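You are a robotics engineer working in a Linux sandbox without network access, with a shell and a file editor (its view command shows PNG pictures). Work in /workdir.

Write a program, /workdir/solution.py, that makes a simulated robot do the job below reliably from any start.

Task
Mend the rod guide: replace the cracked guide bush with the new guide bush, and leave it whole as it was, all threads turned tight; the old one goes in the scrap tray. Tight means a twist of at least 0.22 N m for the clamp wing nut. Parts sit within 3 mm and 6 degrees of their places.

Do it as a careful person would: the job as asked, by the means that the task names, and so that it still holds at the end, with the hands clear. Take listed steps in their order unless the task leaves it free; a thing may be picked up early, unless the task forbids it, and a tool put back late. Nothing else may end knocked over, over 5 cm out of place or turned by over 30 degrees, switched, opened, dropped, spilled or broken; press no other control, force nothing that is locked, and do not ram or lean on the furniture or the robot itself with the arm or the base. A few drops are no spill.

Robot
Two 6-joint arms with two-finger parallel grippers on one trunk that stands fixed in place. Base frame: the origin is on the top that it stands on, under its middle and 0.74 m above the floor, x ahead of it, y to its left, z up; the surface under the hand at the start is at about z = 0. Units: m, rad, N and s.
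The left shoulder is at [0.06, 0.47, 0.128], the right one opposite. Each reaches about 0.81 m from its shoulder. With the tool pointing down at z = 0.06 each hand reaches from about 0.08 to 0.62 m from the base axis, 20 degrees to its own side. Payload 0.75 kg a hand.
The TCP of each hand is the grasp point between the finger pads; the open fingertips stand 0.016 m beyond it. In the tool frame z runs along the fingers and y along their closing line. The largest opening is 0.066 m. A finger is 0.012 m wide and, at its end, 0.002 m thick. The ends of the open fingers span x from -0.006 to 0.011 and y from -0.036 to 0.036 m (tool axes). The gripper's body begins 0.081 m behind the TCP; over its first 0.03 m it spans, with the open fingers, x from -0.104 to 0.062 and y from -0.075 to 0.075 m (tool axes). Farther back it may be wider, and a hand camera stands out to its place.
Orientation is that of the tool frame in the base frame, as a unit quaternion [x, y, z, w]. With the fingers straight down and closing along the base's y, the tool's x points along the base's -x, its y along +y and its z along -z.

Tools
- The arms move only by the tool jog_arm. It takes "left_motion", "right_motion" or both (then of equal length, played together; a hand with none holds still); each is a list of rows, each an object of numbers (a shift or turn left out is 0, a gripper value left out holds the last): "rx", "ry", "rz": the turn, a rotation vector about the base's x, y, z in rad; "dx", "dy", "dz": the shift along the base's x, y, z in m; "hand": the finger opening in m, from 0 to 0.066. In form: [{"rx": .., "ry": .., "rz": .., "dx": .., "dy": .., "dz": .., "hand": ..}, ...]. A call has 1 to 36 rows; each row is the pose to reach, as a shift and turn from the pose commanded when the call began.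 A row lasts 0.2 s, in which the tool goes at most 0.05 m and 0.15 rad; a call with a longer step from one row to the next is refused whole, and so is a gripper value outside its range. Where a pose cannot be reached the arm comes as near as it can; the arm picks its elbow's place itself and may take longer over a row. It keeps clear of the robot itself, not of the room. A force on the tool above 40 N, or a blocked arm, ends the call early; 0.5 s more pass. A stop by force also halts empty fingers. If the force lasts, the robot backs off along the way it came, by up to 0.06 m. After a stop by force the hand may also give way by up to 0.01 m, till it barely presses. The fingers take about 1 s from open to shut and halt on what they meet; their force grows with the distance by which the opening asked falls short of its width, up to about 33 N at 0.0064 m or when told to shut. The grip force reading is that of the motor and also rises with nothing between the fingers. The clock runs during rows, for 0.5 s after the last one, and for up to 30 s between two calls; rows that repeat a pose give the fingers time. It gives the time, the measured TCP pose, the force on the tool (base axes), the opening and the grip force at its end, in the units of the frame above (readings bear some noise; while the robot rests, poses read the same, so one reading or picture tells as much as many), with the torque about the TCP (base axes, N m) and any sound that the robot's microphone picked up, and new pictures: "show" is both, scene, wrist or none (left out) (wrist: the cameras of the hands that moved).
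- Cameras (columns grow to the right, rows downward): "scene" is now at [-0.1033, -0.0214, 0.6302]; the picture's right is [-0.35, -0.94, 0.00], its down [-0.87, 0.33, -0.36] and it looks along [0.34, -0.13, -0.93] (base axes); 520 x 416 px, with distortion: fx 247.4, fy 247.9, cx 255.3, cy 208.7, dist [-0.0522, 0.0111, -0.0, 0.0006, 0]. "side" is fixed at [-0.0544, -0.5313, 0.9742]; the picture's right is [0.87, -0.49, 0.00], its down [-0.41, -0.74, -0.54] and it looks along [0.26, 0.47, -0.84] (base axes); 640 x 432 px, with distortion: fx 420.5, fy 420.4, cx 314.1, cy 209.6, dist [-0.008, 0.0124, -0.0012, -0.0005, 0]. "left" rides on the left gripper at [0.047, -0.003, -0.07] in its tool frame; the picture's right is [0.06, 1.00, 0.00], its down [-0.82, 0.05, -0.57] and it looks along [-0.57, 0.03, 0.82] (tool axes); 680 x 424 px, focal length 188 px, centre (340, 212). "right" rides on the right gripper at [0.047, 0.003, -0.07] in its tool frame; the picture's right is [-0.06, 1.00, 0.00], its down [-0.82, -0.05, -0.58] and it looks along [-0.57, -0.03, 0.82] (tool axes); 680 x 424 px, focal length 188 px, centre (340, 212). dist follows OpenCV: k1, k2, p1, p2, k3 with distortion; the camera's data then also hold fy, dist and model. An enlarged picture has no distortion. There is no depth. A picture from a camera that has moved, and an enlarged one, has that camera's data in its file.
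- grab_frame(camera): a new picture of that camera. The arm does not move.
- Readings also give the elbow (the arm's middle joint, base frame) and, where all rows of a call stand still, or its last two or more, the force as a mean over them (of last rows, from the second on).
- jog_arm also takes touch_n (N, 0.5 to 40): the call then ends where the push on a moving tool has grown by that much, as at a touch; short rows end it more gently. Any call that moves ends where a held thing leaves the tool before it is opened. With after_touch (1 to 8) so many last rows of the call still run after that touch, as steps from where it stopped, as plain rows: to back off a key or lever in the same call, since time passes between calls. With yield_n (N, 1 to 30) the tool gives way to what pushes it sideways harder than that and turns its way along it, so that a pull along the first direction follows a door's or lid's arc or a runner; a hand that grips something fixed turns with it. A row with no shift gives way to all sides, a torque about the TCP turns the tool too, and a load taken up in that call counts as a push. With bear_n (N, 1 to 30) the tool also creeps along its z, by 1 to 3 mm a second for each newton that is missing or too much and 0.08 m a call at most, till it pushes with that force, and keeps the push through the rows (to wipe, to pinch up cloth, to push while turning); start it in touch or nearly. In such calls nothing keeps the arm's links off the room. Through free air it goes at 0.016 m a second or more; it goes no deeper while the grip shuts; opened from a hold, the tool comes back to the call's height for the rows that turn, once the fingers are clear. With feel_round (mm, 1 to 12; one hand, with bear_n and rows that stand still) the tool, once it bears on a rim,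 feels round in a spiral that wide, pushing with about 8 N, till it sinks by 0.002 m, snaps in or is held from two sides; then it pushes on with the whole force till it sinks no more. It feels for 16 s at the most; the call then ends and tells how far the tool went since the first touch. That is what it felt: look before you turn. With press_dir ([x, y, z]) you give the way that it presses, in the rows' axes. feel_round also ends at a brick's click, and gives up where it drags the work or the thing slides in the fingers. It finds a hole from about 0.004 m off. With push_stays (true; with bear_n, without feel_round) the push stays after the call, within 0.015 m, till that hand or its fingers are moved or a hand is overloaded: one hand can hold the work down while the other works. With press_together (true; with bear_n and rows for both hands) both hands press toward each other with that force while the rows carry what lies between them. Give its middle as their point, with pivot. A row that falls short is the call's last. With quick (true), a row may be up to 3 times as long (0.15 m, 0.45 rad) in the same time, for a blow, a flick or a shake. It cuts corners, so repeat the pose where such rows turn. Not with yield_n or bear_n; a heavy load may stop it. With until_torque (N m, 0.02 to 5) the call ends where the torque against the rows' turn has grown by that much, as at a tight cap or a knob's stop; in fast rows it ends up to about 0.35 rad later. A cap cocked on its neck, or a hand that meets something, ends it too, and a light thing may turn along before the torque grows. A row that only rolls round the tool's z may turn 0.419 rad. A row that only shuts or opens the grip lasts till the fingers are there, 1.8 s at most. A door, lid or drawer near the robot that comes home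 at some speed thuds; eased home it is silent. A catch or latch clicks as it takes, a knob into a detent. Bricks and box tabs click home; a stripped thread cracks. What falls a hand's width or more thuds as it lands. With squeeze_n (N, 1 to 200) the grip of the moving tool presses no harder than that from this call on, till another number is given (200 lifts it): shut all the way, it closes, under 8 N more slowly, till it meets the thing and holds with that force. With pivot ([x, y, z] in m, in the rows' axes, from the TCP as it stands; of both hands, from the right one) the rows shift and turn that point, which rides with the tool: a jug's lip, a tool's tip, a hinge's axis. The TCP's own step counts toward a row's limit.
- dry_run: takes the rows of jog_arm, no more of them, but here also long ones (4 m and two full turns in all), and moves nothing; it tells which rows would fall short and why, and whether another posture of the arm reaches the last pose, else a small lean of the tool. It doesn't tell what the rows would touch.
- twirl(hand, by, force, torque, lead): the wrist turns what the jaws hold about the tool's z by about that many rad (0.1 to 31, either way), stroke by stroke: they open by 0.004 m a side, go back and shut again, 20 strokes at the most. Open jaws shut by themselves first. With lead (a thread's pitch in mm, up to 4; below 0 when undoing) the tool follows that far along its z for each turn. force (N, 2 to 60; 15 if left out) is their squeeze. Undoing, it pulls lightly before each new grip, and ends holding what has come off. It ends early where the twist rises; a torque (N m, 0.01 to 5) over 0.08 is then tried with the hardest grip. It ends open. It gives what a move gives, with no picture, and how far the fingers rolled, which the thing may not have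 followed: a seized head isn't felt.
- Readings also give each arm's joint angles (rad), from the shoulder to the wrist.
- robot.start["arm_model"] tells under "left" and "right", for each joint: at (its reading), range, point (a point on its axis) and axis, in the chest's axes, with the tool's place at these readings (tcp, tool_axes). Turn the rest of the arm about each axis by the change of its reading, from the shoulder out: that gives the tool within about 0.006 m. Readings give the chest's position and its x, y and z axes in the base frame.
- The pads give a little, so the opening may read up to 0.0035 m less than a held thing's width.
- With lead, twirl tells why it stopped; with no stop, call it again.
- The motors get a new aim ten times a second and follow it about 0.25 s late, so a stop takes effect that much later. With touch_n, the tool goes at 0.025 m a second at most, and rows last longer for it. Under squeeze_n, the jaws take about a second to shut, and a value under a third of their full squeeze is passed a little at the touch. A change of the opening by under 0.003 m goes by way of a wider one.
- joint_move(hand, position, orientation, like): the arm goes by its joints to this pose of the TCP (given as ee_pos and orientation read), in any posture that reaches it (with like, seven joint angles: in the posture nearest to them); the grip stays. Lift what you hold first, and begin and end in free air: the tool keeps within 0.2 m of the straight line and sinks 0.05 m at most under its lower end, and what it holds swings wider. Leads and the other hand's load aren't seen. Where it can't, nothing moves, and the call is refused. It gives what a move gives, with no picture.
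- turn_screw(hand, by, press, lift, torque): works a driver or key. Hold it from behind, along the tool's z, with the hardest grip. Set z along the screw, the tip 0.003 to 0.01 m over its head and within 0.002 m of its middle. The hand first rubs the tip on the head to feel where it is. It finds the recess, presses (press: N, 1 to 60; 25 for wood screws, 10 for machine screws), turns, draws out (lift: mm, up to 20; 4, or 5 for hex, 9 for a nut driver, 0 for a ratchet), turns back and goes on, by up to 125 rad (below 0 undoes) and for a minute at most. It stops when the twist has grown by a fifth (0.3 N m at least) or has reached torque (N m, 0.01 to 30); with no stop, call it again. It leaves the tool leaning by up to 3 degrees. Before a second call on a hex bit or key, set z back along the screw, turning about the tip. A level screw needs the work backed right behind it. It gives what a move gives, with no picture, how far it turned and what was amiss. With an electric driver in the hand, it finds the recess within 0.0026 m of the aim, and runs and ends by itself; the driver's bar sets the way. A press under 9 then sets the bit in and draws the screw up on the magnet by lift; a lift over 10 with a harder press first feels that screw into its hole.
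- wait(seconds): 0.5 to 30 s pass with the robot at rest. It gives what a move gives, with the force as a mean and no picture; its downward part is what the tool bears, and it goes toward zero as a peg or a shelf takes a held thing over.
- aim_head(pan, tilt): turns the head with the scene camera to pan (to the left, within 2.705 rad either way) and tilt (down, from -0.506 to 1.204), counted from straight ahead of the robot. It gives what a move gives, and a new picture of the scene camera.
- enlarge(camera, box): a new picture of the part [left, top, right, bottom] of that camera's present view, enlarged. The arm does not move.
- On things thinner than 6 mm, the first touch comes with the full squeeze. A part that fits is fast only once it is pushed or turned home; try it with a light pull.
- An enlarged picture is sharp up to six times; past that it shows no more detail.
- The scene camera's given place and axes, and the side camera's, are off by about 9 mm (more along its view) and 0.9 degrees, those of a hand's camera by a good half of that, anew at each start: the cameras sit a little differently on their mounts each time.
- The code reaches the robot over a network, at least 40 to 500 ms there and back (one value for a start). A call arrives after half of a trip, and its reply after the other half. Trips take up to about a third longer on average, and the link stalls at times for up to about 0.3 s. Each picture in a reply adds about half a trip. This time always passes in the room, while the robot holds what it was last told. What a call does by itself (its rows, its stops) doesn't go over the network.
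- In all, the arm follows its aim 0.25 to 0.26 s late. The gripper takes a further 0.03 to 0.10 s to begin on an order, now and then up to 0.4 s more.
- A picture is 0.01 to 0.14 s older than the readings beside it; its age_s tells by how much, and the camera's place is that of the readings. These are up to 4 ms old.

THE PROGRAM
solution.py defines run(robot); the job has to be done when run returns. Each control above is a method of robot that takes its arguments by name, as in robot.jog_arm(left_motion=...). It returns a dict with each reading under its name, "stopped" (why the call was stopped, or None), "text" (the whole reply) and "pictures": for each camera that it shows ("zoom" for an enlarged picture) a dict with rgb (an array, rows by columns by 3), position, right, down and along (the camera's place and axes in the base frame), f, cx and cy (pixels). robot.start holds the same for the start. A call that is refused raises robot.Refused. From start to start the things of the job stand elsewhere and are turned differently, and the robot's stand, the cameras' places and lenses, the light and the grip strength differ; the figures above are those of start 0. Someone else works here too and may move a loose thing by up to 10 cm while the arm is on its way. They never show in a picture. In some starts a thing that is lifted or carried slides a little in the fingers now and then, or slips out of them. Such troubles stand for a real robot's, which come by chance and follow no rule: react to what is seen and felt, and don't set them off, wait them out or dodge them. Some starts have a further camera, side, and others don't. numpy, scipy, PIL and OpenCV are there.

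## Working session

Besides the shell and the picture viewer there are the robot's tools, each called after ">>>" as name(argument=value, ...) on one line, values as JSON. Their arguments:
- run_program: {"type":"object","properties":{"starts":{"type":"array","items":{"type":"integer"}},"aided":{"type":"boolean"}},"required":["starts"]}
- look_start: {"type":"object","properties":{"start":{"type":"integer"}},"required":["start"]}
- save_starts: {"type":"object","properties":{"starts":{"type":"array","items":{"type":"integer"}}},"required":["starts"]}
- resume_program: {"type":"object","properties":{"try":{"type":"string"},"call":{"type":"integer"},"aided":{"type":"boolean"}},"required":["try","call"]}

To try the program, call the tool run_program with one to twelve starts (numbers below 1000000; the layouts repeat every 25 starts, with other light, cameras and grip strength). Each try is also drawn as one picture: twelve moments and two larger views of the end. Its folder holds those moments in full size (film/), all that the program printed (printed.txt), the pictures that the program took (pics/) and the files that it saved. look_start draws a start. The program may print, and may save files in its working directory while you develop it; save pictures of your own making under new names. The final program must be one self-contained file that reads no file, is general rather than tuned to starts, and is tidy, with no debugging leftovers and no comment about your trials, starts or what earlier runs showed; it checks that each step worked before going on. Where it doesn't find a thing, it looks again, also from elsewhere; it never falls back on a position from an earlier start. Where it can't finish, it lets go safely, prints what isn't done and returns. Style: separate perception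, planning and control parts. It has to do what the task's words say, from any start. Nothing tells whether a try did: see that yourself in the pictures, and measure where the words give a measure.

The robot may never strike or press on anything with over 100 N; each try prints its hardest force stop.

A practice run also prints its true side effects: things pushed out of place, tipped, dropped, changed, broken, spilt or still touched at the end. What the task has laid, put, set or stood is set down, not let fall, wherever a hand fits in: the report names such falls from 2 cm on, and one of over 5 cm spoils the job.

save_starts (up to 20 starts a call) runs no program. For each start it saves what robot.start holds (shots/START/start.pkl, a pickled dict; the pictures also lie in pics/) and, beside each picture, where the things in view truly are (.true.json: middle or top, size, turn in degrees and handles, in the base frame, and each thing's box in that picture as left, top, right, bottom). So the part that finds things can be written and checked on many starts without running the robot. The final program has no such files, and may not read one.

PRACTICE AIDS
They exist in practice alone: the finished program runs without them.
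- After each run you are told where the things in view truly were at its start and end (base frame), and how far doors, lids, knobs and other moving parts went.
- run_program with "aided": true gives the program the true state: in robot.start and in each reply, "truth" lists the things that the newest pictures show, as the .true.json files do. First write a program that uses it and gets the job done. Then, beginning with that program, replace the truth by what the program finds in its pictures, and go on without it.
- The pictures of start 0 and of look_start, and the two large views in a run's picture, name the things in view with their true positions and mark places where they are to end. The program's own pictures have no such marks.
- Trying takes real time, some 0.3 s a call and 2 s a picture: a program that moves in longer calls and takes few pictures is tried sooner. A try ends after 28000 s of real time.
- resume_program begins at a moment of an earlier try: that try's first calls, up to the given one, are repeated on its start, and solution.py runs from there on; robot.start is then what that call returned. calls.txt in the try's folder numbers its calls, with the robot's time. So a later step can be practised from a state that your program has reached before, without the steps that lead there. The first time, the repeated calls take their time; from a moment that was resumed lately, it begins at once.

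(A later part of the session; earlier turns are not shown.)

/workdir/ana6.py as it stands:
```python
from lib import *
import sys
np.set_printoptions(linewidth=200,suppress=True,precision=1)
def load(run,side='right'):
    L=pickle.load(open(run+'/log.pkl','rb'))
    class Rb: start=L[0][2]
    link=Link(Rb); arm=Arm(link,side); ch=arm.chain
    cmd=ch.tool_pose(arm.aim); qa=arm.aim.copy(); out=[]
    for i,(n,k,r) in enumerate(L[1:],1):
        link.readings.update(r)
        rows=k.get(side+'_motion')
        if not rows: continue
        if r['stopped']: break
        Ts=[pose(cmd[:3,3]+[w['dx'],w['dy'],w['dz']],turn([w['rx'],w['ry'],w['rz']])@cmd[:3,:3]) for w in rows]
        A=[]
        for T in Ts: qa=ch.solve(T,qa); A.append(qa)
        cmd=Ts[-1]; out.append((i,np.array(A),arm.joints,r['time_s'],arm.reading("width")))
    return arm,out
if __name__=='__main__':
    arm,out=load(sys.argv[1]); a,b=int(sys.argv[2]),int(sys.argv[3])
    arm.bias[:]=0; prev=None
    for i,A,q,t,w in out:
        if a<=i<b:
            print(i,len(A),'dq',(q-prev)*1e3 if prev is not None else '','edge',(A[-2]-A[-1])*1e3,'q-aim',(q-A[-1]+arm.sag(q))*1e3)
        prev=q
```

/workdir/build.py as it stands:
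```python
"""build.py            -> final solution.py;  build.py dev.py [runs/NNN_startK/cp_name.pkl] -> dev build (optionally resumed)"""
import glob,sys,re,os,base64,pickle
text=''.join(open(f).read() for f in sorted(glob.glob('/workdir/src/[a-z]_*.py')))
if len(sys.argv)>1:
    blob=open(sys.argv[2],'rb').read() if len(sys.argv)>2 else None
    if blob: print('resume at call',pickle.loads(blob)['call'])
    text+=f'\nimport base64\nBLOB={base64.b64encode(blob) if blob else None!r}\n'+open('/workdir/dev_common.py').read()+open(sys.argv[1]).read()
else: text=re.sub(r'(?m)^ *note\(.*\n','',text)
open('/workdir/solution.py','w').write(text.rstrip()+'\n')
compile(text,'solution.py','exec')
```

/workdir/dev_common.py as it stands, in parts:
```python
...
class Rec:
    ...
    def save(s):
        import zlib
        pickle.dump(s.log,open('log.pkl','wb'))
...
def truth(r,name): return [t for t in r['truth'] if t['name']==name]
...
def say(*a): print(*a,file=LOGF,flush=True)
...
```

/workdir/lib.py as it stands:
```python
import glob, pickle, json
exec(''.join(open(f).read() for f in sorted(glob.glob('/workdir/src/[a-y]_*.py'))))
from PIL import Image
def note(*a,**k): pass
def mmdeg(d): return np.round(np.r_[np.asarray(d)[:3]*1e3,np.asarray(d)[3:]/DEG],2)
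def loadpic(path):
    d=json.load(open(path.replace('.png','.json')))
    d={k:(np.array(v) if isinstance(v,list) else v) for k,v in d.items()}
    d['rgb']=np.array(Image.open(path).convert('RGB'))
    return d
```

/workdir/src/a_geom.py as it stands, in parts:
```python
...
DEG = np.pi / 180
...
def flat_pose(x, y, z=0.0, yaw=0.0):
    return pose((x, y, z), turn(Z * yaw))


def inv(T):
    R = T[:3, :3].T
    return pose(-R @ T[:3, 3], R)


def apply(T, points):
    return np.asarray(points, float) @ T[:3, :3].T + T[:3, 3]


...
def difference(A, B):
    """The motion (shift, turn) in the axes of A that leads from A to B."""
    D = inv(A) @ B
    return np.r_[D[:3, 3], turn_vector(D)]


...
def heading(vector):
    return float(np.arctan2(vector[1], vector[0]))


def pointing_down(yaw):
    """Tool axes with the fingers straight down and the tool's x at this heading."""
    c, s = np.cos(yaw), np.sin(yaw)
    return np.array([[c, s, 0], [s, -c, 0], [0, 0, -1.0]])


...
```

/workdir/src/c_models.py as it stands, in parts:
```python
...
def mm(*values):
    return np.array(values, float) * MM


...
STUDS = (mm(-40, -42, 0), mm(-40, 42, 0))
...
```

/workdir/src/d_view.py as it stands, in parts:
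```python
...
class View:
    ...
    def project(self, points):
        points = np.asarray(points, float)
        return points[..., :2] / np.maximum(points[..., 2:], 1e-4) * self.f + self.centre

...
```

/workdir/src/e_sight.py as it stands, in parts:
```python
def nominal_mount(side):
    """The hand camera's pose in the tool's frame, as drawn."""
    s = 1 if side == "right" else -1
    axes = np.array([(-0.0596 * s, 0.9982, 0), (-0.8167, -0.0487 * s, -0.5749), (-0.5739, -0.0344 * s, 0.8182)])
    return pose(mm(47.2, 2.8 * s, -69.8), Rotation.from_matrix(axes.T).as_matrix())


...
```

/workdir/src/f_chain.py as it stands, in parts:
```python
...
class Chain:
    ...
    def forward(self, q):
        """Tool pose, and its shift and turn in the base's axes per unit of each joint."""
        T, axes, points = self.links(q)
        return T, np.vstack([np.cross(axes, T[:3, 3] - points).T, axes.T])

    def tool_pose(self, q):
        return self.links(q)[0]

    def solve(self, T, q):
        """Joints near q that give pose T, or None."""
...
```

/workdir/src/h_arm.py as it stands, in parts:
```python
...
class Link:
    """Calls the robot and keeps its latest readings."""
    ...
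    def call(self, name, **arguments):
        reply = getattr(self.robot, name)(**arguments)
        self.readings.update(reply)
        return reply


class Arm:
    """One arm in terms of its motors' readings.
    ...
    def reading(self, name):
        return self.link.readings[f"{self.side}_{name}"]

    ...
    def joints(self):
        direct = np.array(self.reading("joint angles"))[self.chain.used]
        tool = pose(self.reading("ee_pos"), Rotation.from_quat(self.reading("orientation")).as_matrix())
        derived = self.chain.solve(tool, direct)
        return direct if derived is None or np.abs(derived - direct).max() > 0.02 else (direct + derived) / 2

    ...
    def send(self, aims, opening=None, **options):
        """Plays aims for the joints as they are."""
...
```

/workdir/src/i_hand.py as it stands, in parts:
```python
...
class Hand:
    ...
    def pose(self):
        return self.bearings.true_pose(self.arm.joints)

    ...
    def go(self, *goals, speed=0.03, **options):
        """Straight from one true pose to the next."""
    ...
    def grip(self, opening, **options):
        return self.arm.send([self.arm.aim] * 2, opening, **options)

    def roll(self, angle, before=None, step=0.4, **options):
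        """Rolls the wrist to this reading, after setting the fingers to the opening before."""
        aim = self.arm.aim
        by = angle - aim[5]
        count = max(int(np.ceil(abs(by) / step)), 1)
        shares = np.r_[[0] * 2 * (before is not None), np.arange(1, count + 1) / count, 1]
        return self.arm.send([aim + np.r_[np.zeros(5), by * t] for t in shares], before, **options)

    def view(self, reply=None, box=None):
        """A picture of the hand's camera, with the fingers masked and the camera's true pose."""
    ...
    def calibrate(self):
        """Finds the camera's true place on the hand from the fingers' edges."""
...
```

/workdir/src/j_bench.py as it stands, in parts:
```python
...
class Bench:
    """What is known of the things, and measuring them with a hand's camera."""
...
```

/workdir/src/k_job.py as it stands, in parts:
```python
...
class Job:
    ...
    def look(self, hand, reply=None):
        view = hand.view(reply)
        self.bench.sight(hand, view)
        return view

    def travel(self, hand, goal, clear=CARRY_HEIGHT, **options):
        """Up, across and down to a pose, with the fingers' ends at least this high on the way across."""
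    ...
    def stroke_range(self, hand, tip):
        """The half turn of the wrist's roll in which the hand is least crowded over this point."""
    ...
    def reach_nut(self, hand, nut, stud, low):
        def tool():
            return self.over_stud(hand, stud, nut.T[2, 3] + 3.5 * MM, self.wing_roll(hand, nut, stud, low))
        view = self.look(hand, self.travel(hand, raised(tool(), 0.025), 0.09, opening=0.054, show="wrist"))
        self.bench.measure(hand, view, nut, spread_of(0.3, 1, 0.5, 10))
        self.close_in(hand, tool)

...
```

```bash
cd /workdir && cat > ana8.py <<'EOF'
from lib import *
np.set_printoptions(linewidth=200,suppress=True,precision=2)
L=pickle.load(open('runs/010_start3/log.pkl','rb'))
class Rb: start=L[0][2]
link=Link(Rb); arm=Arm(link,'right'); ch=arm.chain
D=[];C=[];P=[]
for i,(n,k,r) in enumerate(L[1:],1):
    link.readings.update(r)
    direct=np.array(arm.reading('joint angles'))[ch.used]
    tool=pose(arm.reading('ee_pos'),Rotation.from_quat(arm.reading('orientation')).as_matrix())
    der=ch.solve(tool,direct)
    if 'right_motion' in k: D.append(direct-der); P.append(difference(ch.tool_pose(direct),tool))
    if 'left_motion' in k and i>140: print(i,direct*1e3,np.array(arm.reading('ee_pos'))*1e3,arm.reading('orientation'))
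    p=r['pictures'].get('right')
    if p: 
        cam=pose(p['position'],Rotation.from_matrix(np.column_stack([p['right'],p['down'],p['along']])).as_matrix())
        C.append(np.r_[difference(tool@nominal_mount('right'),cam),difference(ch.tool_pose(direct)@nominal_mount('right'),cam)])
print(np.mean(D,0)*1e3,np.std(D,0)*1e3); print(np.mean(P,0)*1e3,np.std(P,0)*1e3); print(np.mean(C,0)*1e3,'\n',np.std(C,0)*1e3)
print(L[12][2]['text'])
EOF
python3 ana8.py
```

```text
142 [ 846. -374. 2107.   56. 1489. -183.] [ 201.7 -293.3  182. ] [-0.489, 0.871, 0.013, -0.046]
143 [ 846. -375. 2105.   56. 1489. -183.] [ 201.9 -293.2  182.3] [-0.489, 0.871, 0.013, -0.046]
145 [ 845. -375. 2105.   56. 1489. -183.] [ 201.9 -293.2  182.4] [-0.489, 0.871, 0.013, -0.046]
146 [ 845. -375. 2105.   56. 1489. -183.] [ 201.9 -293.2  182.5] [-0.489, 0.871, 0.013, -0.046]
147 [ 845. -375. 2105.   56. 1489. -183.] [ 201.9 -293.2  182.5] [-0.489, 0.871, 0.013, -0.046]
148 [ 845. -375. 2105.   56. 1489. -183.] [ 201.9 -293.2  182.6] [-0.489, 0.871, 0.014, -0.045]
150 [ 845. -375. 2105.   56. 1489. -183.] [ 202.  -293.1  182.8] [-0.489, 0.871, 0.014, -0.045]
152 [ 845. -375. 2105.   56. 1489. -183.] [ 202.2 -293.2  183.1] [-0.489, 0.871, 0.014, -0.045]
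153 [ 845. -375. 2105.   56. 1489. -183.] [ 202.2 -293.2  183.1] [-0.488, 0.872, 0.014, -0.045]
154 [ 845. -375. 2105.   56. 1489. -183.] [ 202.2 -293.2  183.1] [-0.488, 0.872, 0.014, -0.045]
155 [ 845. -375. 2105.   56. 1489. -183.] [ 202.2 -293.2  183.1] [-0.488, 0.872, 0.014, -0.045]
156 [ 845. -375. 2105.   56. 1489. -183.] [ 202.2 -293.2  183.2] [-0.488, 0.872, 0.014, -0.045]
158 [ 845. -375. 2105.   56. 1489. -183.] [ 202.2 -293.2  183.2] [-0.488, 0.872, 0.014, -0.045]
[-0.27 -0.62  0.23 -0.05  0.45 -0.08] [0.81 0.96 1.39 0.95 1.42 1.12]
[ 0.04  0.02  0.22 -0.06 -0.09 -0.16] [0.33 0.27 0.32 1.18 1.03 1.16]
[ 0.01 -0.22 -0.18  0.3  -0.17  1.13  0.02 -0.39  0.05  0.13 -0.1   1.06] 
 [0.33 0.29 0.2  1.09 1.04 0.86 0.33 0.26 0.25 0.92 1.05 1.04]
time_s: 23.8
left_ee_pos: [0.2, 0.3297, 0.2135]
left_orientation: [0.383, 0.924, 0.005, -0.003]
left_contact_force: [-0.9, -1.0, 0.2]
left_torque: [0.02, -0.01, 0.02]
left_width: 0.0661
left_gripper_force: 0.1
left_joint angles: [0.792, -0.527, 0.0, 2.112, -0.005, 1.569, 0.005]
left_elbow: [-0.0083, 0.5393, 0.417]
right_ee_pos: [0.2089, 0.0003, 0.1108]
right_orientation: [-0.623, 0.781, 0.0, -0.041]
right_contact_force: [-1.6, -4.8, -1.0]
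right_torque: [0.08, -0.12, -0.02]
right_width: 0.0536
right_gripper_force: 0.0
right_joint angles: [1.244, 0.56, 0.0, 1.147, 0.045, 1.504, -0.105]
right_elbow: [0.1275, -0.2702, 0.3514]
right joints allow a turn about the tool's z of: [3.142, -2.793]
chest position: [-0.0, -0.0001, 0.1282]
chest axes: [[1.0, 0.0, 0.0], [0.0, 1.0, 0.0], [0.0, 0.0, 1.0]]
head pan, tilt: [-0.211, 1.201]
```

```bash
cd /workdir && cat > dev2.py <<'EOF'
def run(robot):
    robot=Rec(robot); link=Link(robot); job=Job(link); R,L=job.right,job.left; a=R.arm
    L.go(pose((0.2,0.33,0.22),pointing_down(heading((-.14,.14)))))
    R.go(pose((0.22,-0.08,0.16),pointing_down(-1.57)))
    q0=a.joints; a0=a.aim.copy()
    def p(tag): say(tag,np.round((a.aim-a0)*1e3,1),np.round((a.joints-q0)*1e3,1),round(link.readings['time_s'],1))
    for k in range(3): link.call('wait',seconds=2); p('wait')
    for k in range(4): a.send([a.aim]*3); p('still')
    for j in (4,3,5):
        for d in (3,6,9,12,15,12,9,6,3,0,10,0,10,0):
            a.send([a0+np.eye(6)[j]*d*1e-3]*2); p('j%d'%(j+1))
    for j in (1,2,0):
        for d in (10,14,18,22,26,30,15,0,-4,-8,-12,-16,0):
            a.send([a0+np.eye(6)[j]*d*1e-3]*2); p('j%d'%(j+1))
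    robot.save()
EOF
python3 build.py dev2.py
```

```text
(no output)
```

>>> run_program(starts=[3])

```text
start 3: the program ran to its end; ended at 101 s after 90 calls; force stops 0; side effects: none; picture: runs/011_start3/film.png
truly, at the start (base frame, m): rod guide middle [0.235, -0.029, 0.038], turned -104.0 degrees; new guide bush middle [0.224, 0.143, 0.027], turned 4.0 degrees; shift rod middle [0.231, -0.045, 0.042], turned -104.0 degrees; bush clamp middle [0.244, 0.01, 0.051], turned -104.0 degrees; clamp wing nut middle [0.204, 0.02, 0.071], turned -104.0 degrees; clamp wing nut middle [0.285, 0.0, 0.071], turned -104.0 degrees; cracked guide bush middle [0.244, 0.01, 0.042], turned -104.0 degrees; scrap tray top [0.06, -0.289, 0.004], turned -108.0 degrees; folded work t-shirt middle [0.387, -0.594, 0.029], turned -89.0 degrees; folded work t-shirt middle [0.404, -0.589, 0.009], turned -91.0 degrees; rod guide leaflet middle [0.502, -0.104, 0.133], turned -93.0 degrees; first cream parts board middle [0.226, 0.238, 0.013], turned -81.0 degrees; scrap tray middle [0.06, -0.289, 0.015], turned -108.0 degrees
truly, at the end (base frame, m): rod guide middle [0.235, -0.029, 0.038], turned -104.0 degrees; new guide bush middle [0.224, 0.143, 0.027], turned 4.0 degrees; shift rod middle [0.231, -0.045, 0.042], turned -104.0 degrees; bush clamp middle [0.244, 0.01, 0.051], turned -104.0 degrees; clamp wing nut middle [0.204, 0.02, 0.071], turned -104.0 degrees; clamp wing nut middle [0.285, 0.0, 0.071], turned -104.0 degrees; cracked guide bush middle [0.244, 0.01, 0.042], turned -104.0 degrees; scrap tray top [0.06, -0.289, 0.004], turned -108.0 degrees; first cream parts board middle [0.226, 0.238, 0.013], turned -81.0 degrees; rod guide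 leaflet middle [0.502, -0.104, 0.133], turned -93.0 degrees; scrap tray middle [0.06, -0.289, 0.015], turned -108.0 degrees; blue work t-shirt middle [0.404, 0.557, 0.048], its own corners (two of the hem, then the upper outer ends) [[0.42, 0.581, 0.071], [0.314, 0.531, 0.005], [0.39, 0.574, 0.005], [0.468, 0.439, 0.005]], the middle of its top edge [0.419, 0.511, 0.01], 13% lying open; wash basket middle [0.398, 0.55, 0.02], turned -90.0 degrees
```

```bash
cd /workdir && grep -v ' arm \| go ' runs/011_start3/log.txt | sed 's/  */ /g; s/\. / /g; s/\.\]/]/g'
```

```text
wait [0 0 0 0 0 0] [ 0.2 -0.4 0.3 -3.2 -4.1 0.4] 11.1
wait [0 0 0 0 0 0] [ 0.1 -0.4 -0.6 -3.2 -3.8 0.3] 13.7
wait [0 0 0 0 0 0] [ 0 -0.3 -1.1 -3.2 -3.4 0.2] 16.2
still [0 0 0 0 0 0] [-0.2 -1.2 -0 -2.6 -5.9 -0.1] 17.4
still [0 0 0 0 0 0] [-0.4 -1.1 -0.3 -2.6 -5.7 -0.3] 18.6
still [0 0 0 0 0 0] [ 0.2 -1.3 -0.1 -4 -6.3 0.5] 19.8
still [0 0 0 0 0 0] [ 0.1 -1.2 -0.3 -4 -6.1 0.4] 21.0
j5 [0 0 0 0 3 0] [ 0.1 -1.2 -0.3 -4 -6.1 0.4] 22.0
j5 [0 0 0 0 6 0] [-0.3 -0.5 -1.5 -1.5 6.3 -0.2] 23.0
j5 [0 0 0 0 9 0] [-0.2 -0.9 -2 -1.9 5.4 -0.1] 23.9
j5 [ 0 0 0 0 12 0] [-0.7 -0.6 -2.7 -1.9 5.7 -0.1] 24.9
j5 [ 0 0 0 0 15 0] [-1.2 -0.5 -2.9 -1 4.8 -0.7] 25.9
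j5 [ 0 0 0 0 12 0] [-1.2 -0.6 -2.6 -1 4.8 -0.7] 26.9
j5 [0 0 0 0 9 0] [-0.8 -0.7 -2.5 -1.9 5.6 -0.1] 27.9
j5 [0 0 0 0 6 0] [-0.8 -0.5 -2.9 -1.9 5.8 -0.2] 28.9
j5 [0 0 0 0 3 0] [-0.7 0 -3.8 -2.2 -1 -0 ] 29.9
j5 [0 0 0 0 0 0] [-0.7 0 -3.9 -3.2 -0.9 -0 ] 30.9
j5 [ 0 0 0 0 10 0] [-0.8 -0.4 -4.8 -1.2 10.4 -0.3] 31.9
j5 [0 0 0 0 0 0] [-0.8 -0.6 -4.8 -1.8 2.1 -0.2] 32.9
j5 [ 0 0 0 0 10 0] [-0.9 -0.4 -5.3 -1.2 10.9 -0.4] 33.8
j5 [0 0 0 0 0 0] [-0.7 -0.3 -5.3 -1.8 3.2 -0.1] 34.8
j4 [0 0 0 3 0 0] [-1 -0.7 -5.9 -1.2 1.9 -0.4] 35.8
j4 [0 0 0 6 0 0] [-1.2 -0.6 -6.2 1.1 2.7 0.6] 36.8
j4 [0 0 0 9 0 0] [-1.3 -0.6 -6.4 1.1 2.9 0.5] 37.8
j4 [ 0 0 0 12 0 0] [-1 -0.7 -6.4 3.5 2.6 -0.1] 38.8
j4 [ 0 0 0 15 0 0] [-1.2 -0.2 -7.1 7.8 2.9 0.1] 39.8
j4 [ 0 0 0 12 0 0] [-1.1 -0.1 -7.9 10.6 3.7 -0 ] 40.8
j4 [0 0 0 9 0 0] [-1.1 -0.9 -6.6 8.4 -1.6 0.1] 41.7
j4 [0 0 0 6 0 0] [-1.2 -0.6 -7 8.4 -1.5 0 ] 42.7
j4 [0 0 0 3 0 0] [-1.4 -0.7 -6.8 8.4 -1.5 -0.1] 43.7
j4 [0 0 0 0 0 0] [-1.5 -0.2 -7.9 -2.5 -3.7 -0.9] 44.7
j4 [ 0 0 0 10 0 0] [-1.1 0.2 -8.1 8.4 -1.6 0.1] 45.7
j4 [0 0 0 0 0 0] [-1.3 -0 -8 -1.6 1 0.7] 46.7
j4 [ 0 0 0 10 0 0] [-1.6 -0.5 -7.7 9.8 0.6 -0.6] 47.7
j4 [0 0 0 0 0 0] [-1.4 0 -8.4 -1.1 -1.5 0.5] 48.6
j6 [0 0 0 0 0 3] [-1.4 0 -8.4 -1.1 -1.5 0.5] 49.6
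j6 [0 0 0 0 0 6] [-1.4 -0.1 -8.1 -1.1 -1.7 0.5] 50.6
j6 [0 0 0 0 0 9] [-1.2 -0.7 -7.2 -1.5 -2.9 0.7] 51.6
j6 [ 0 0 0 0 0 12] [-1.1 -0.8 -6.6 -3.8 -4.5 5.8] 52.6
j6 [ 0 0 0 0 0 15] [-1.1 -0.8 -6.6 -3.8 -5.5 5.8] 53.6
j6 [ 0 0 0 0 0 12] [-1.1 -0.8 -6.6 -3.8 -5.5 5.8] 54.6
j6 [0 0 0 0 0 9] [-1.1 -0.8 -6.6 -3.8 -5.5 5.8] 55.6
j6 [0 0 0 0 0 6] [-1.2 -0.7 -6.5 -3.2 2.9 6.5] 56.5
j6 [0 0 0 0 0 3] [-1.3 -0.4 -7.3 -3.2 2.9 6.4] 57.5
j6 [0 0 0 0 0 0] [-1 -0.6 -7.3 -0.2 2.7 0.9] 58.5
j6 [ 0 0 0 0 0 10] [-1.1 -0.7 -7.5 -3 -0.7 2.5] 59.5
j6 [0 0 0 0 0 0] [-0.9 -0.5 -7.9 -0.1 -1 4 ] 60.5
j6 [ 0 0 0 0 0 10] [-1 -0.4 -8 -0.1 -1 3.9] 61.5
j6 [0 0 0 0 0 0] [-1 -0.4 -8 -0.1 -1.5 3.9] 62.5
j2 [ 0 10 0 0 0 0] [-1 1.3 -7.8 -4 -1.6 1.5] 63.7
j2 [ 0 14 0 0 0 0] [-1.1 4.4 -8.1 -4 -3.9 1.4] 64.7
j2 [ 0 18 0 0 0 0] [-1.3 9.6 -8.4 -4.2 -3.2 1.2] 65.6
j2 [ 0 22 0 0 0 0] [-0.8 11.8 -8.8 -4.8 -2.6 2.4] 66.6
j2 [ 0 26 0 0 0 0] [-1.2 16.7 -8.3 -4.9 -3.4 2.1] 67.6
j2 [ 0 30 0 0 0 0] [-1.1 25.5 -8.1 -4.8 -0.9 2.2] 68.6
j2 [ 0 15 0 0 0 0] [-1.9 25.4 -8 0.9 -1.7 0.8] 69.6
j2 [0 0 0 0 0 0] [-3 20.7 -8.4 0.9 3.4 0.8] 70.6
j2 [ 0 -4 0 0 0 0] [-2.7 9.4 -7.2 0.1 -3.9 0.2] 71.6
j2 [ 0 -8 0 0 0 0] [-2.5 7 -7.1 0.1 -2.1 0.4] 72.6
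j2 [ 0 -12 0 0 0 0] [-3 -0.2 -7.4 0.8 -1.7 -0.2] 73.6
j2 [ 0 -16 0 0 0 0] [-2.7 -0.4 -8.2 0.3 1.1 0.1] 74.5
j2 [0 0 0 0 0 0] [-2.7 -0.2 -8.6 -1.5 -3 0.3] 75.5
j3 [ 0 0 10 0 0 0] [-2.9 -0.6 -2.5 -1.2 -1.5 0 ] 76.5
j3 [ 0 0 14 0 0 0] [-3.1 -0.3 -2.7 -0.9 -0.7 -0.2] 77.5
j3 [ 0 0 18 0 0 0] [-2.8 -0.3 5.8 -1.4 -5.9 0.2] 78.5
j3 [ 0 0 22 0 0 0] [-2.6 -0.7 9.4 0 -6.7 1.1] 79.5
j3 [ 0 0 26 0 0 0] [-2.9 -1.1 10.6 0.2 -1.9 -0 ] 80.5
j3 [ 0 0 30 0 0 0] [-2.7 -0 18.2 -0.5 -4 0.3] 81.5
j3 [ 0 0 15 0 0 0] [-2.8 -0.4 19.8 -1.9 -6.1 0.2] 82.4
j3 [0 0 0 0 0 0] [-2.7 -0.7 2.8 -1.9 0.3 0.4] 83.4
j3 [ 0 0 -4 0 0 0] [-2.5 -0.3 -7 -2.2 3 0.6] 84.4
j3 [ 0 0 -8 0 0 0] [-2.2 -0.6 -7.2 -4 0.2 1 ] 85.4
j3 [ 0 0 -12 0 0 0] [ -2.5 -0.5 -14.2 -3.8 2.4 1.7] 86.4
j3 [ 0 0 -16 0 0 0] [ -3.1 -0.4 -14.8 -3.3 0.5 0.1] 87.4
j3 [0 0 0 0 0 0] [ -3.1 -0.1 -15.1 -1.3 -1.3 0.9] 88.4
j1 [10 0 0 0 0 0] [ 1.8 -0.3 -13.8 -1.3 -1.9 0.1] 89.3
j1 [14 0 0 0 0 0] [ 6.1 -1 -13 -0.4 -1.5 0.4] 90.3
j1 [18 0 0 0 0 0] [ 10.7 -1.4 -11.2 0 -1 1 ] 91.3
j1 [22 0 0 0 0 0] [ 14.3 -2.5 -10.8 -2.9 0.1 0.4] 92.3
j1 [26 0 0 0 0 0] [ 18.2 -1.7 -12.3 -3.4 2.1 1 ] 93.3
j1 [30 0 0 0 0 0] [ 21.8 -2.3 -11.1 -0.4 -3.7 0.8] 94.3
j1 [15 0 0 0 0 0] [ 16.4 -0.6 -12 -3.3 -2 -3.3] 95.3
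j1 [0 0 0 0 0 0] [ 0.3 -0.7 -12.2 -3.8 0.1 -2.8] 96.3
j1 [-4 0 0 0 0 0] [ -4.4 0.4 -11.5 -0.3 -5.4 -3.9] 97.3
j1 [-8 0 0 0 0 0] [ -7.9 0.3 -11.1 0.6 -6.1 -4.6] 98.2
j1 [-12 0 0 0 0 0] [ -8.9 0.1 -10.7 -3.2 -4.6 -3.9] 99.2
j1 [-16 0 0 0 0 0] [-12.2 0.7 -11.6 -4.2 -2.8 -4.3] 100.2
j1 [0 0 0 0 0 0] [-8 -0.3 -9.9 -3 1.1 -4.5] 101.2
```

```bash
cd /workdir && sed -n '10,13p' runs/011_start3/calls.txt | cut -c1-600; cat > ana9.py <<'EOF'
from ana6 import *
import itertools
np.set_printoptions(precision=2)
arm,out=load('runs/011_start3'); ch=arm.chain
A=np.array([o[1][-1] for o in out[1:]]); Q=np.array([o[2] for o in out[1:]])
T=np.array([ch.tool_pose(a) for a in A]); Ji=np.linalg.inv(ch.forward(A[0])[1])
print(Ji[3:5])
r=(Q-A)[:,3:5]; r=r-r.mean(0); print('raw',r.std(0)*1e3)
for grid in (0.5e-3,1e-3,2e-3):
    best=[]
    for o in itertools.product(np.arange(0,1,.1),repeat=3):
        p=T[:,:3,3]/grid+o; e=(np.round(p)-p)*grid
        d=r-e@Ji[3:5,:3].T; best.append((d.std(0).sum(),o,d.std(0)*1e3))
    print(grid,min(best,key=lambda b:b[0])[1:])
EOF
python3 ana9.py
```

```text
10 22.0 s jog_arm
11 23.0 s jog_arm
12 23.9 s jog_arm
13 24.9 s jog_arm
[[ 0.06 -0.03  0.    0.39  0.95  0.03]
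 [ 0.51  1.25  3.18 -1.19  0.49 -0.  ]]
raw [2.12 3.12]
0.0005 ((np.float64(0.30000000000000004), np.float64(0.4), np.float64(0.7000000000000001)), array([2.12, 3.05]))
0.001 ((np.float64(0.9), np.float64(0.1), np.float64(0.6000000000000001)), array([2.12, 3.06]))
0.002 ((np.float64(0.7000000000000001), np.float64(0.1), np.float64(0.7000000000000001)), array([2.12, 3.11]))
```

```bash
cd /workdir
cat > dev2.py <<'EOF'
def run(robot):
    robot=Rec(robot); S=robot.start; link=Link(robot); job=Job(link); R,L=job.right,job.left; a=R.arm
    g=truth(S,'rod guide')[0]; G=flat_pose(*g['centre'][:2],0,g['yaw']*DEG)
    job.bench=b=Bench(G)
    L.go(pose((0.2,0.33,0.22),pointing_down(heading((-.14,.14)))))
    R.go(pose((0.2,-0.25,0.2),pointing_down(heading((-.14,-.22))))); note('cal',R.calibrate())
    job.look(R,R.go(pose(apply(G,(-0.02,0,0.15)),pointing_down(g['yaw']*DEG)),show='wrist'))
    nut,stud=b.nuts[0],STUDS[0]
    low,high=job.stroke_range(R,nut.pose[:3,3])
    job.reach_nut(R,nut,stud,low+0.6); R.grip(0.0); q0=a.joints[5]; a0=a.aim[5]
    def p(tag,r):
        tr=[(t['name'][:7],t['yaw']) for t in r.get('truth',[]) if t['name'] in('rod guide','clamp wing nut')] if r['pictures'] else ''
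        say(tag,'aim %.3f q %.3f'%(a.aim[5]-a0,a.joints[5]-q0),a.reading('torque'),a.reading('contact_force'),R.opening,tr,r['stopped'],[l for l in r['text'].split('\n') if 'sound' in l or 'hear' in l])
    try:
        for k in range(12): p('undo',R.roll(a.aim[5]-0.02-0.03*(k>5),show='wrist' if k%3==2 else 'none'))
        for k in range(5): p('back',R.roll(a.aim[5]+0.05,show='wrist' if k%3==2 else 'none'))
        for k in range(36): p('tight',R.roll(a.aim[5]+0.025+0.025*(k>20),show='wrist' if k%3==2 else 'none'))
        p('open',R.grip(0.05,show='wrist'))
    finally: robot.save()
EOF
python3 build.py dev2.py
```

```text
(no output)
```

>>> run_program(starts=[3], aided=true)

```text
start 3: the program ran to its end; ended at 79 s after 65 calls; force stops 0; side effects: none; picture: runs/012_start3/film.png
truly, at the start (base frame, m): rod guide middle [0.235, -0.029, 0.038], turned -104.0 degrees; new guide bush middle [0.224, 0.143, 0.027], turned 4.0 degrees; shift rod middle [0.231, -0.045, 0.042], turned -104.0 degrees; bush clamp middle [0.244, 0.01, 0.051], turned -104.0 degrees; clamp wing nut middle [0.204, 0.02, 0.071], turned -104.0 degrees; clamp wing nut middle [0.285, 0.0, 0.071], turned -104.0 degrees; cracked guide bush middle [0.244, 0.01, 0.042], turned -104.0 degrees; scrap tray top [0.06, -0.289, 0.004], turned -108.0 degrees; folded work t-shirt middle [0.387, -0.594, 0.029], turned -89.0 degrees; folded work t-shirt middle [0.404, -0.589, 0.009], turned -91.0 degrees; rod guide leaflet middle [0.502, -0.104, 0.133], turned -93.0 degrees; first cream parts board middle [0.226, 0.238, 0.013], turned -81.0 degrees; scrap tray middle [0.06, -0.289, 0.015], turned -108.0 degrees
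truly, at the end (base frame, m): rod guide middle [0.235, -0.029, 0.038], turned -104.0 degrees; new guide bush middle [0.224, 0.143, 0.027], turned 4.0 degrees; shift rod middle [0.231, -0.045, 0.042], turned -104.0 degrees; bush clamp middle [0.244, 0.01, 0.051], turned -104.0 degrees; clamp wing nut middle [0.204, 0.02, 0.071], turned -135.0 degrees; clamp wing nut middle [0.285, 0.0, 0.071], turned -104.0 degrees; cracked guide bush middle [0.244, 0.01, 0.042], turned -104.0 degrees; scrap tray top [0.06, -0.289, 0.004], turned -108.0 degrees; first cream parts board middle [0.226, 0.238, 0.013], turned -81.0 degrees; rod guide leaflet middle [0.502, -0.104, 0.133], turned -93.0 degrees; blue work t-shirt middle [0.404, 0.557, 0.048], its own corners (two of the hem, then the upper outer ends) [[0.42, 0.581, 0.071], [0.314, 0.531, 0.005], [0.39, 0.574, 0.005], [0.468, 0.439, 0.005]], the middle of its top edge [0.419, 0.511, 0.01], 13% lying open; scrap tray middle [0.06, -0.289, 0.015], turned -108.0 degrees; wash basket middle [0.398, 0.55, 0.02], turned -90.0 degrees
```

```bash
cd /workdir && grep -v ' arm \| go ' runs/012_start3/log.txt | sed "s/  */ /g; s/'//g; s/None \[\]//; s/clamp w/n/g; s/rod gui/g/"
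```

```text
6 cal True
7 sight 0.88 168 [18.26 4.37 13.83 -4.01 -3.51 -0.96]
8 sight 0.88 291 [2.11 -1.39 0.39 -0.26 -0.75 -0.06]
8 measure wing nut 0.89 89 [-0.07 -0.1 0.32 0.08 -0.05 -0.87]
9 sight 0.88 283 [0.27 -0.84 0.06 -0.22 -0.25 -0.14]
10 trim [-0.72 0.11 2.35 0.16 -0.2 0.23]
undo aim -0.020 q -0.010 [-0.12, 0.0, -0.16] [0.0, 2.0, 2.1] 0.0169 
undo aim -0.040 q -0.029 [-0.11, -0.02, -0.22] [-0.4, 1.6, 1.8] 0.0169 
undo aim -0.060 q -0.047 [-0.08, -0.06, -0.17] [-0.7, 1.1, 0.5] 0.0169 [(g, -104.0), (n, -101.0), (n, -104.0)] 
undo aim -0.080 q -0.073 [-0.08, 0.06, -0.18] [0.1, 1.5, 1.1] 0.0169 
undo aim -0.100 q -0.094 [-0.03, -0.03, -0.15] [-0.8, 0.7, 1.6] 0.0169 
undo aim -0.120 q -0.113 [-0.05, -0.02, -0.19] [0.9, 0.4, 0.8] 0.0169 [(g, -104.0), (n, -97.0), (n, -104.0)] 
undo aim -0.170 q -0.163 [0.09, 0.04, -0.23] [-3.4, -8.8, -0.7] 0.0169 
undo aim -0.220 q -0.210 [0.07, 0.11, -0.17] [-0.8, -2.2, 0.7] 0.0169 
undo aim -0.270 q -0.260 [0.06, 0.12, -0.19] [-1.5, -3.1, -0.3] 0.0169 [(g, -104.0), (n, -89.0), (n, -104.0)] 
undo aim -0.320 q -0.311 [0.03, 0.04, -0.15] [-1.8, -2.4, -0.3] 0.0169 
undo aim -0.370 q -0.365 [0.05, 0.02, -0.16] [-1.7, -2.1, -0.5] 0.0169 
undo aim -0.420 q -0.411 [0.05, 0.03, -0.13] [-1.4, -1.7, -0.4] 0.0169 [(g, -104.0), (n, -80.0), (n, -104.0)] 
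back aim -0.370 q -0.376 [0.2, 0.1, 0.16] [-2.2, -9.0, -0.3] 0.0169 
back aim -0.320 q -0.324 [0.16, 0.07, 0.16] [-1.7, -5.5, 0.5] 0.0169 
back aim -0.270 q -0.278 [0.18, 0.13, 0.15] [-2.0, -5.3, 0.1] 0.0169 [(g, -104.0), (n, -88.0), (n, -104.0)] 
back aim -0.220 q -0.230 [0.15, 0.04, 0.2] [-1.3, -5.6, 0.4] 0.0169 
back aim -0.170 q -0.181 [0.02, 0.07, 0.17] [-1.8, -4.4, 1.2] 0.0169 
tight aim -0.145 q -0.154 [-0.14, 0.22, 0.17] [2.4, 6.2, 4.3] 0.0169 
tight aim -0.120 q -0.130 [-0.21, -0.08, 0.23] [1.7, 4.9, 3.6] 0.0169 
tight aim -0.095 q -0.102 [-0.13, 0.24, 0.2] [3.1, 6.5, 4.3] 0.0169 [(g, -104.0), (n, -98.0), (n, -104.0)] 
tight aim -0.070 q -0.075 [-0.12, 0.18, 0.2] [2.5, 6.7, 3.9] 0.0169 
tight aim -0.045 q -0.054 [-0.14, -0.11, 0.25] [2.9, 4.5, 3.6] 0.0169 
tight aim -0.020 q -0.025 [-0.12, 0.21, 0.22] [3.4, 7.6, 4.6] 0.0169 [(g, -104.0), (n, -102.0), (n, -104.0)] 
tight aim 0.005 q -0.006 [-0.15, -0.07, 0.31] [1.6, 3.3, 1.7] 0.0169 
tight aim 0.030 q 0.014 [-0.15, -0.11, 0.26] [1.8, 3.2, 1.8] 0.0169 
tight aim 0.055 q 0.042 [-0.16, -0.01, 0.27] [1.4, 3.6, 3.6] 0.0169 [(g, -104.0), (n, -105.0), (n, -104.0)] 
tight aim 0.080 q 0.065 [-0.18, -0.09, 0.27] [2.4, 5.9, 3.2] 0.0168 
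tight aim 0.105 q 0.096 [-0.16, 0.04, 0.29] [2.6, 4.4, 4.3] 0.017 
tight aim 0.130 q 0.121 [0.12, -0.18, 0.27] [-2.1, -7.7, -0.2] 0.017 [(g, -104.0), (n, -106.0), (n, -104.0)] 
tight aim 0.155 q 0.146 [0.08, -0.22, 0.28] [-3.0, -7.8, 0.4] 0.017 
tight aim 0.180 q 0.173 [-0.06, 0.21, 0.26] [3.1, 5.3, 3.7] 0.0169 
tight aim 0.205 q 0.195 [0.1, -0.19, 0.27] [-2.7, -7.8, 0.1] 0.0169 [(g, -104.0), (n, -107.0), (n, -104.0)] 
tight aim 0.230 q 0.216 [-0.2, -0.12, 0.29] [1.9, 4.7, 3.8] 0.0169 
tight aim 0.255 q 0.243 [-0.14, -0.11, 0.27] [1.0, 1.8, 1.5] 0.0169 
tight aim 0.280 q 0.264 [-0.16, -0.11, 0.31] [2.1, 5.6, 3.3] 0.0169 [(g, -104.0), (n, -107.0), (n, -104.0)] 
tight aim 0.305 q 0.295 [-0.15, 0.01, 0.3] [1.8, 3.0, 4.0] 0.0168 
tight aim 0.330 q 0.322 [-0.01, 0.26, 0.25] [3.3, 5.9, 4.0] 0.0167 
tight aim 0.355 q 0.349 [0.09, 0.01, 0.18] [-2.0, -9.3, -0.3] 0.0167 [(g, -104.0), (n, -108.0), (n, -104.0)] 
tight aim 0.405 q 0.392 [0.06, -0.09, 0.34] [-1.4, -4.3, 0.7] 0.017 
tight aim 0.455 q 0.442 [-0.01, 0.24, 0.31] [-0.3, -0.2, 2.7] 0.0167 
tight aim 0.505 q 0.492 [-0.04, 0.23, 0.33] [0.6, 0.8, 3.4] 0.0167 [(g, -104.0), (n, -110.0), (n, -104.0)] 
tight aim 0.555 q 0.544 [0.02, 0.04, 0.31] [0.5, -0.8, 0.6] 0.0167 
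tight aim 0.605 q 0.596 [0.03, 0.15, 0.36] [0.6, 0.0, 2.4] 0.0167 
tight aim 0.655 q 0.643 [0.05, 0.06, 0.36] [-2.6, -7.7, -0.1] 0.0166 [(g, -104.0), (n, -113.0), (n, -104.0)] 
tight aim 0.705 q 0.687 [0.18, 0.12, 0.42] [-2.9, -8.9, -0.3] 0.0166 
tight aim 0.755 q 0.743 [0.2, 0.11, 0.5] [-1.9, -7.4, 0.7] 0.0163 
tight aim 0.805 q 0.791 [0.21, 0.16, 0.59] [-2.5, -9.6, 0.1] 0.0163 [(g, -104.0), (n, -120.0), (n, -104.0)] 
tight aim 0.855 q 0.833 [0.15, 0.18, 0.61] [-1.7, -7.0, -0.4] 0.0163 
tight aim 0.905 q 0.883 [-0.13, 0.27, 0.7] [0.1, -1.7, 1.8] 0.0163 
tight aim 0.955 q 0.933 [-0.28, 0.35, 0.81] [0.9, -0.7, 2.2] 0.0163 [(g, -104.0), (n, -127.0), (n, -104.0)] 
tight aim 1.005 q 0.981 [-0.03, 0.43, 0.87] [0.4, -0.2, 2.0] 0.0163 
tight aim 1.055 q 1.027 [0.01, 0.47, 0.96] [1.6, 0.5, 2.5] 0.0163 
tight aim 1.105 q 1.074 [-0.21, 0.39, 1.03] [1.8, 1.3, 2.4] 0.0163 [(g, -104.0), (n, -135.0), (n, -104.0)] 
open aim 1.105 q 1.098 [-0.06, -0.05, 0.14] [-2.0, -6.3, -1.3] 0.0495 [(g, -104.0), (n, -135.0), (n, -104.0)] 
```

```bash
cd /workdir
cat bundle.py; ls runs/010_start3/pics | sed -n '1,200p' | grep zoom | grep png | tr '\n' ' '; cat mont.py
```

```text
from calib_model import *
def multistart(v,b,T,n=12,reach=60):
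    rng=np.random.default_rng(0); best=None
    for i in range(n):
        T1=pose(rng.normal(0,0.005,3)*(i>0))@T
        T1=coarse(v,b,T1,reach)
        r=refine(v,b,T1,[.01]*3+[.08]*3,reaches=(14,10,8,6,4,3,2),spacing=8)
        if best is None or r.share>best.share: best=r
    return best
def bundle(views,Ts,build,P,free,reaches=(5,4,3,2.5,2,2),spacing=3.0,fixT=False,verbose=True):
    P=dict(P); Ts=list(Ts); m=len(free)
    for reach in reaches:
        b=build(P); bs=[build({**P,k:P[k]+1e-4}) for k in free]
        data=[]
        for v,T in zip(views,Ts):
            eye=inv(T)[:3,3]; step=max(spacing*norm(eye)/v.f,0.5*MM)
            p0,t0=b.edges(eye,step); o=Outline(v,b,T,(),spacing)
            from scipy.spatial import cKDTree
            idx=cKDTree(np.c_[p0,t0]).query(np.c_[o.points,o.tangents])[1]
            D=[]
            for bb in bs:
                p1=bb.edges(eye,step)[0]
                D.append((p1-p0)[idx]/1e-4 if p1.shape==p0.shape else np.zeros((len(idx),3)))
            tg,n,w=o.search(T,reach); data.append([o,np.stack(D,2),tg,n,w])
        for sc in (0.6*reach,0.4*reach,0.3*reach):
            N=m+6*len(views); H=np.zeros((N,N)); g=np.zeros(N)
            for i,((o,D,tg,n,w),T) in enumerate(zip(data,Ts)):
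                r,J=o.misfit(T,tg,n); Jp=np.einsum('ni,nim->nm',J[:,:3],D)
                ww=w/(1+(r/sc)**2)**2; JJ=np.c_[Jp,J]; ii=np.r_[np.arange(m),m+6*i+np.arange(6)]
                H[np.ix_(ii,ii)]+=JJ.T@(ww[:,None]*JJ); g[ii]+=JJ.T@(ww*r)
            H+=np.diag(np.r_[np.ones(m)*1.0,np.tile([1e4]*3+[1e2]*3,len(views))*(1e12 if fixT else 1)])
            d=-np.linalg.solve(H,g)
            for j,k in enumerate(free): P[k]+=d[j]
            for i in range(len(views)):
                Ts[i]=Ts[i]@nudge(d[m+6*i:m+6*i+6]); data[i][0].points=data[i][0].points+data[i][1]@d[:m]
    C=np.sqrt(np.diag(np.linalg.inv(H)))
    if verbose: print(' '.join(f'{k}={P[k]:.2f}({C[j]:.2f})' for j,k in enumerate(free)))
    return P,Ts
if __name__=='__main__':
    G=flat_pose(0.198,-0.034,0,-55*DEG)
    P={**P0,'rx0':43,'rx1':64,'col0':72,'col1':76,'rz':58,'pz':8,'bz':11,'ex':92}
    files=['runs/002_start0/pics/002_zoom.png','runs/002_start0/pics/005_zoom.png']+[f'runs/003_start0/pics/{i:03d}_zoom.png' for i in (5,9,12,16,20,23,27,30)]+[f'runs/003_start0/pics/{i:03d}_right.png' for i in (2,4,7,11,15,19,22,26,29,33)]
    views=[];Ts=[]
    for k,f in enumerate(files):
        v=View(loadpic(f)); 
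        if k>1: darkmask(v)
        r=multistart(v,build(P),inv(v.read)@G,6)
        views.append(v);Ts.append(r.T); print(f,round(r.share,2),r.count)
    free=[k for k in P if k not in('px','py','tip','dx0','wx','az','sx0')]+['sx0','py']
    P,Ts=bundle(views,Ts,build,P,free,reaches=(8,6,5,4,3,2.5,2))
    for i,(v,T) in enumerate(zip(views,Ts)):
        r=multistart(v,build(P),inv(v.read)@G,4); r0=refine(v,build(P),T,[.01]*3+[.08]*3)
        if r0.share>r.share: r=r0
        Ts[i]=r.T
        d=difference(v.read,G@inv(r.T)); print(files[i][-14:],round(r.share,2),np.round(d[:3]*1e3,1),np.round(d[3:]/DEG,2))
    P,Ts=bundle(views,Ts,build,P,free)
    pickle.dump((files,P,Ts),open('tmp/bundle.pkl','wb'))
    for k in (0,5,7): Image.fromarray(draw(views[k],build(P),Ts[k])).save(f'tmp/o{k}.png')
006_zoom.png 012_zoom.png 071_zoom.png 075_zoom.png 079_zoom.png 124_zoom.png 126_zoom.png 131_zoom.png 133_zoom.png 138_zoom.png 142_zoom.png 146_zoom.png 150_zoom.png 162_zoom.png 167_zoom.png 170_zoom.png 174_zoom.png 178_zoom.png 184_zoom.png 186_zoom.png 193_zoom.png 196_zoom.png 208_zoom.png 214_zoom.png 216_zoom.png 222_zoom.png 226_zoom.png 231_zoom.png 233_zoom.png import sys
from PIL import Image, ImageDraw
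def mont(out, files, cols=2, scale=1.0):
    ims=[Image.open(f).convert('RGB') for f in files]
    ims=[im.resize((int(im.width*scale),int(im.height*scale)),Image.LANCZOS) for im in ims]
    w=max(i.width for i in ims); h=max(i.height for i in ims)
    rows=(len(ims)+cols-1)//cols
    W=Image.new('RGB',(w*cols,h*rows))
    for k,im in enumerate(ims):
        ImageDraw.Draw(im).text((3,3),files[k].split('/')[-1],fill=(255,255,0))
        W.paste(im,((k%cols)*w,(k//cols)*h))
    W.save(out)
if __name__=='__main__':
    mont(sys.argv[1],sys.argv[4:],int(sys.argv[2]),float(sys.argv[3]))
```

```bash
cd /workdir && python3 mont.py tmp/m.png 2 1.0 runs/010_start3/f052_15.jpg runs/010_start3/f097_33.jpg runs/010_start3/f059_19.jpg runs/010_start3/f012_3.jpg
```

```text
(no output)
```

View /workdir/tmp/m.png

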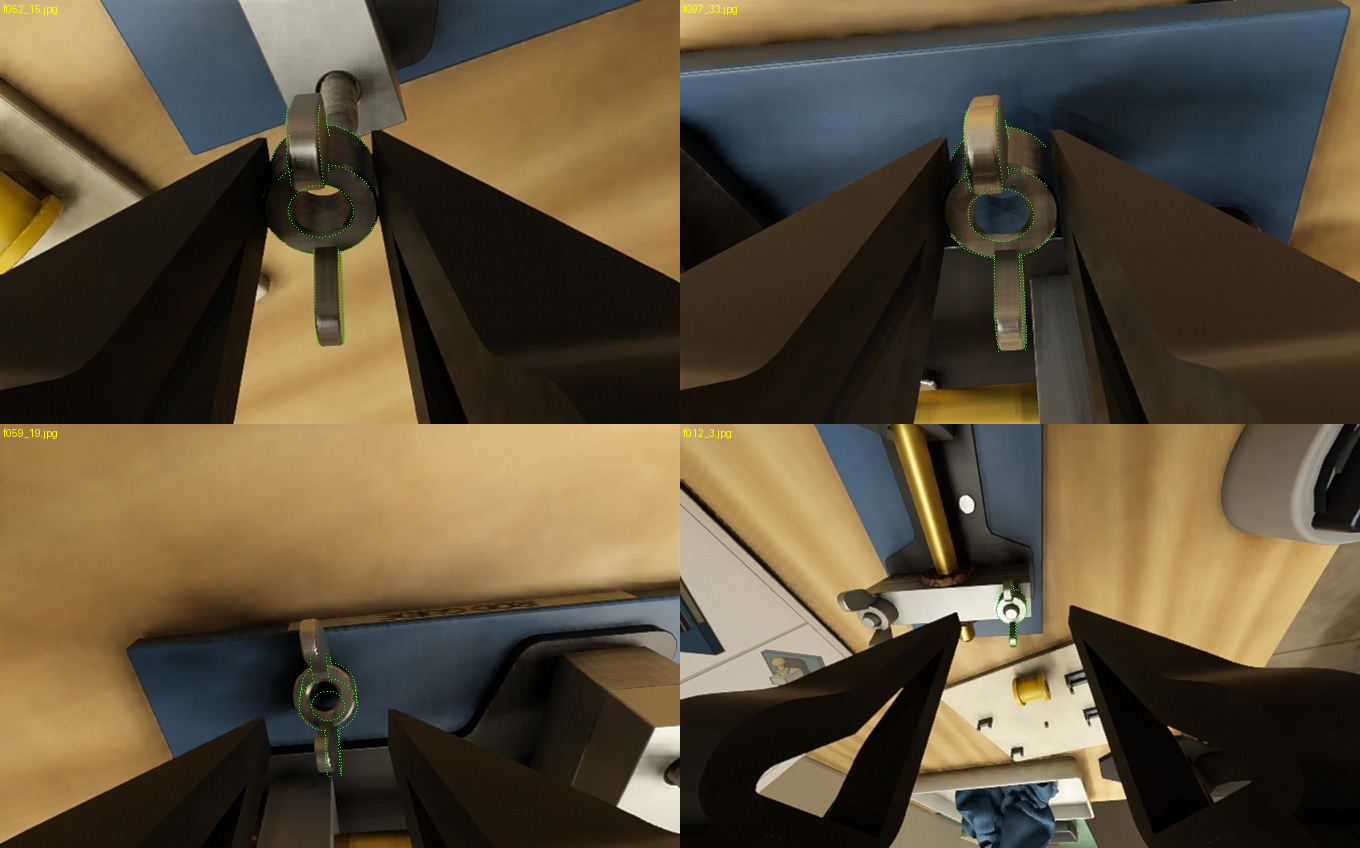

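```bash
cd /workdir && cat > dev2.py <<'EOF'
def run(robot):
    robot=Rec(robot); S=robot.start; link=Link(robot); job=Job(link); R,L=job.right,job.left; a=R.arm
    g=truth(S,'rod guide')[0]; G=flat_pose(*g['centre'][:2],0,g['yaw']*DEG)
    job.bench=b=Bench(G); out=[]
    L.go(pose((0.2,0.33,0.22),pointing_down(heading((-.14,.14)))))
    R.go(pose((0.2,-0.25,0.2),pointing_down(heading((-.14,-.22))))); note('cal',R.calibrate())
    job.look(R,R.go(pose(apply(G,(-0.02,0,0.15)),pointing_down(g['yaw']*DEG)),show='wrist'))
    for p,yaw in (((-40,-45,110),-90),((-40,-20,105),-90),((-40,-90,95),-90),((-20,-60,105),-50),((-50,-60,105),-120),((-20,-42,110),0),((-40,-42,110),30)):
        v=job.look(R,job.travel(R,b.guide.pose@pose(mm(*p),pointing_down(yaw*DEG)),0.085,show='wrist'))
        for n in b.nuts:
            T=inv(R.camera)@n.pose; c=v.project(apply(T,Z*0.012)); r=0.03*188/T[2,3]
            box=[int(c[0]-1.6*r),int(c[1]-r),int(c[0]+1.6*r),int(c[1]+r)]
            if min(box)>=0 and box[2]<680 and box[3]<424:
                z=R.view(box=box); out.append((z.rgb,z.f,z.centre,z.blocked,T))
    pickle.dump(out,open('nutviews.pkl','wb'))
EOF
python3 build.py dev2.py
```

```text
(no output)
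```

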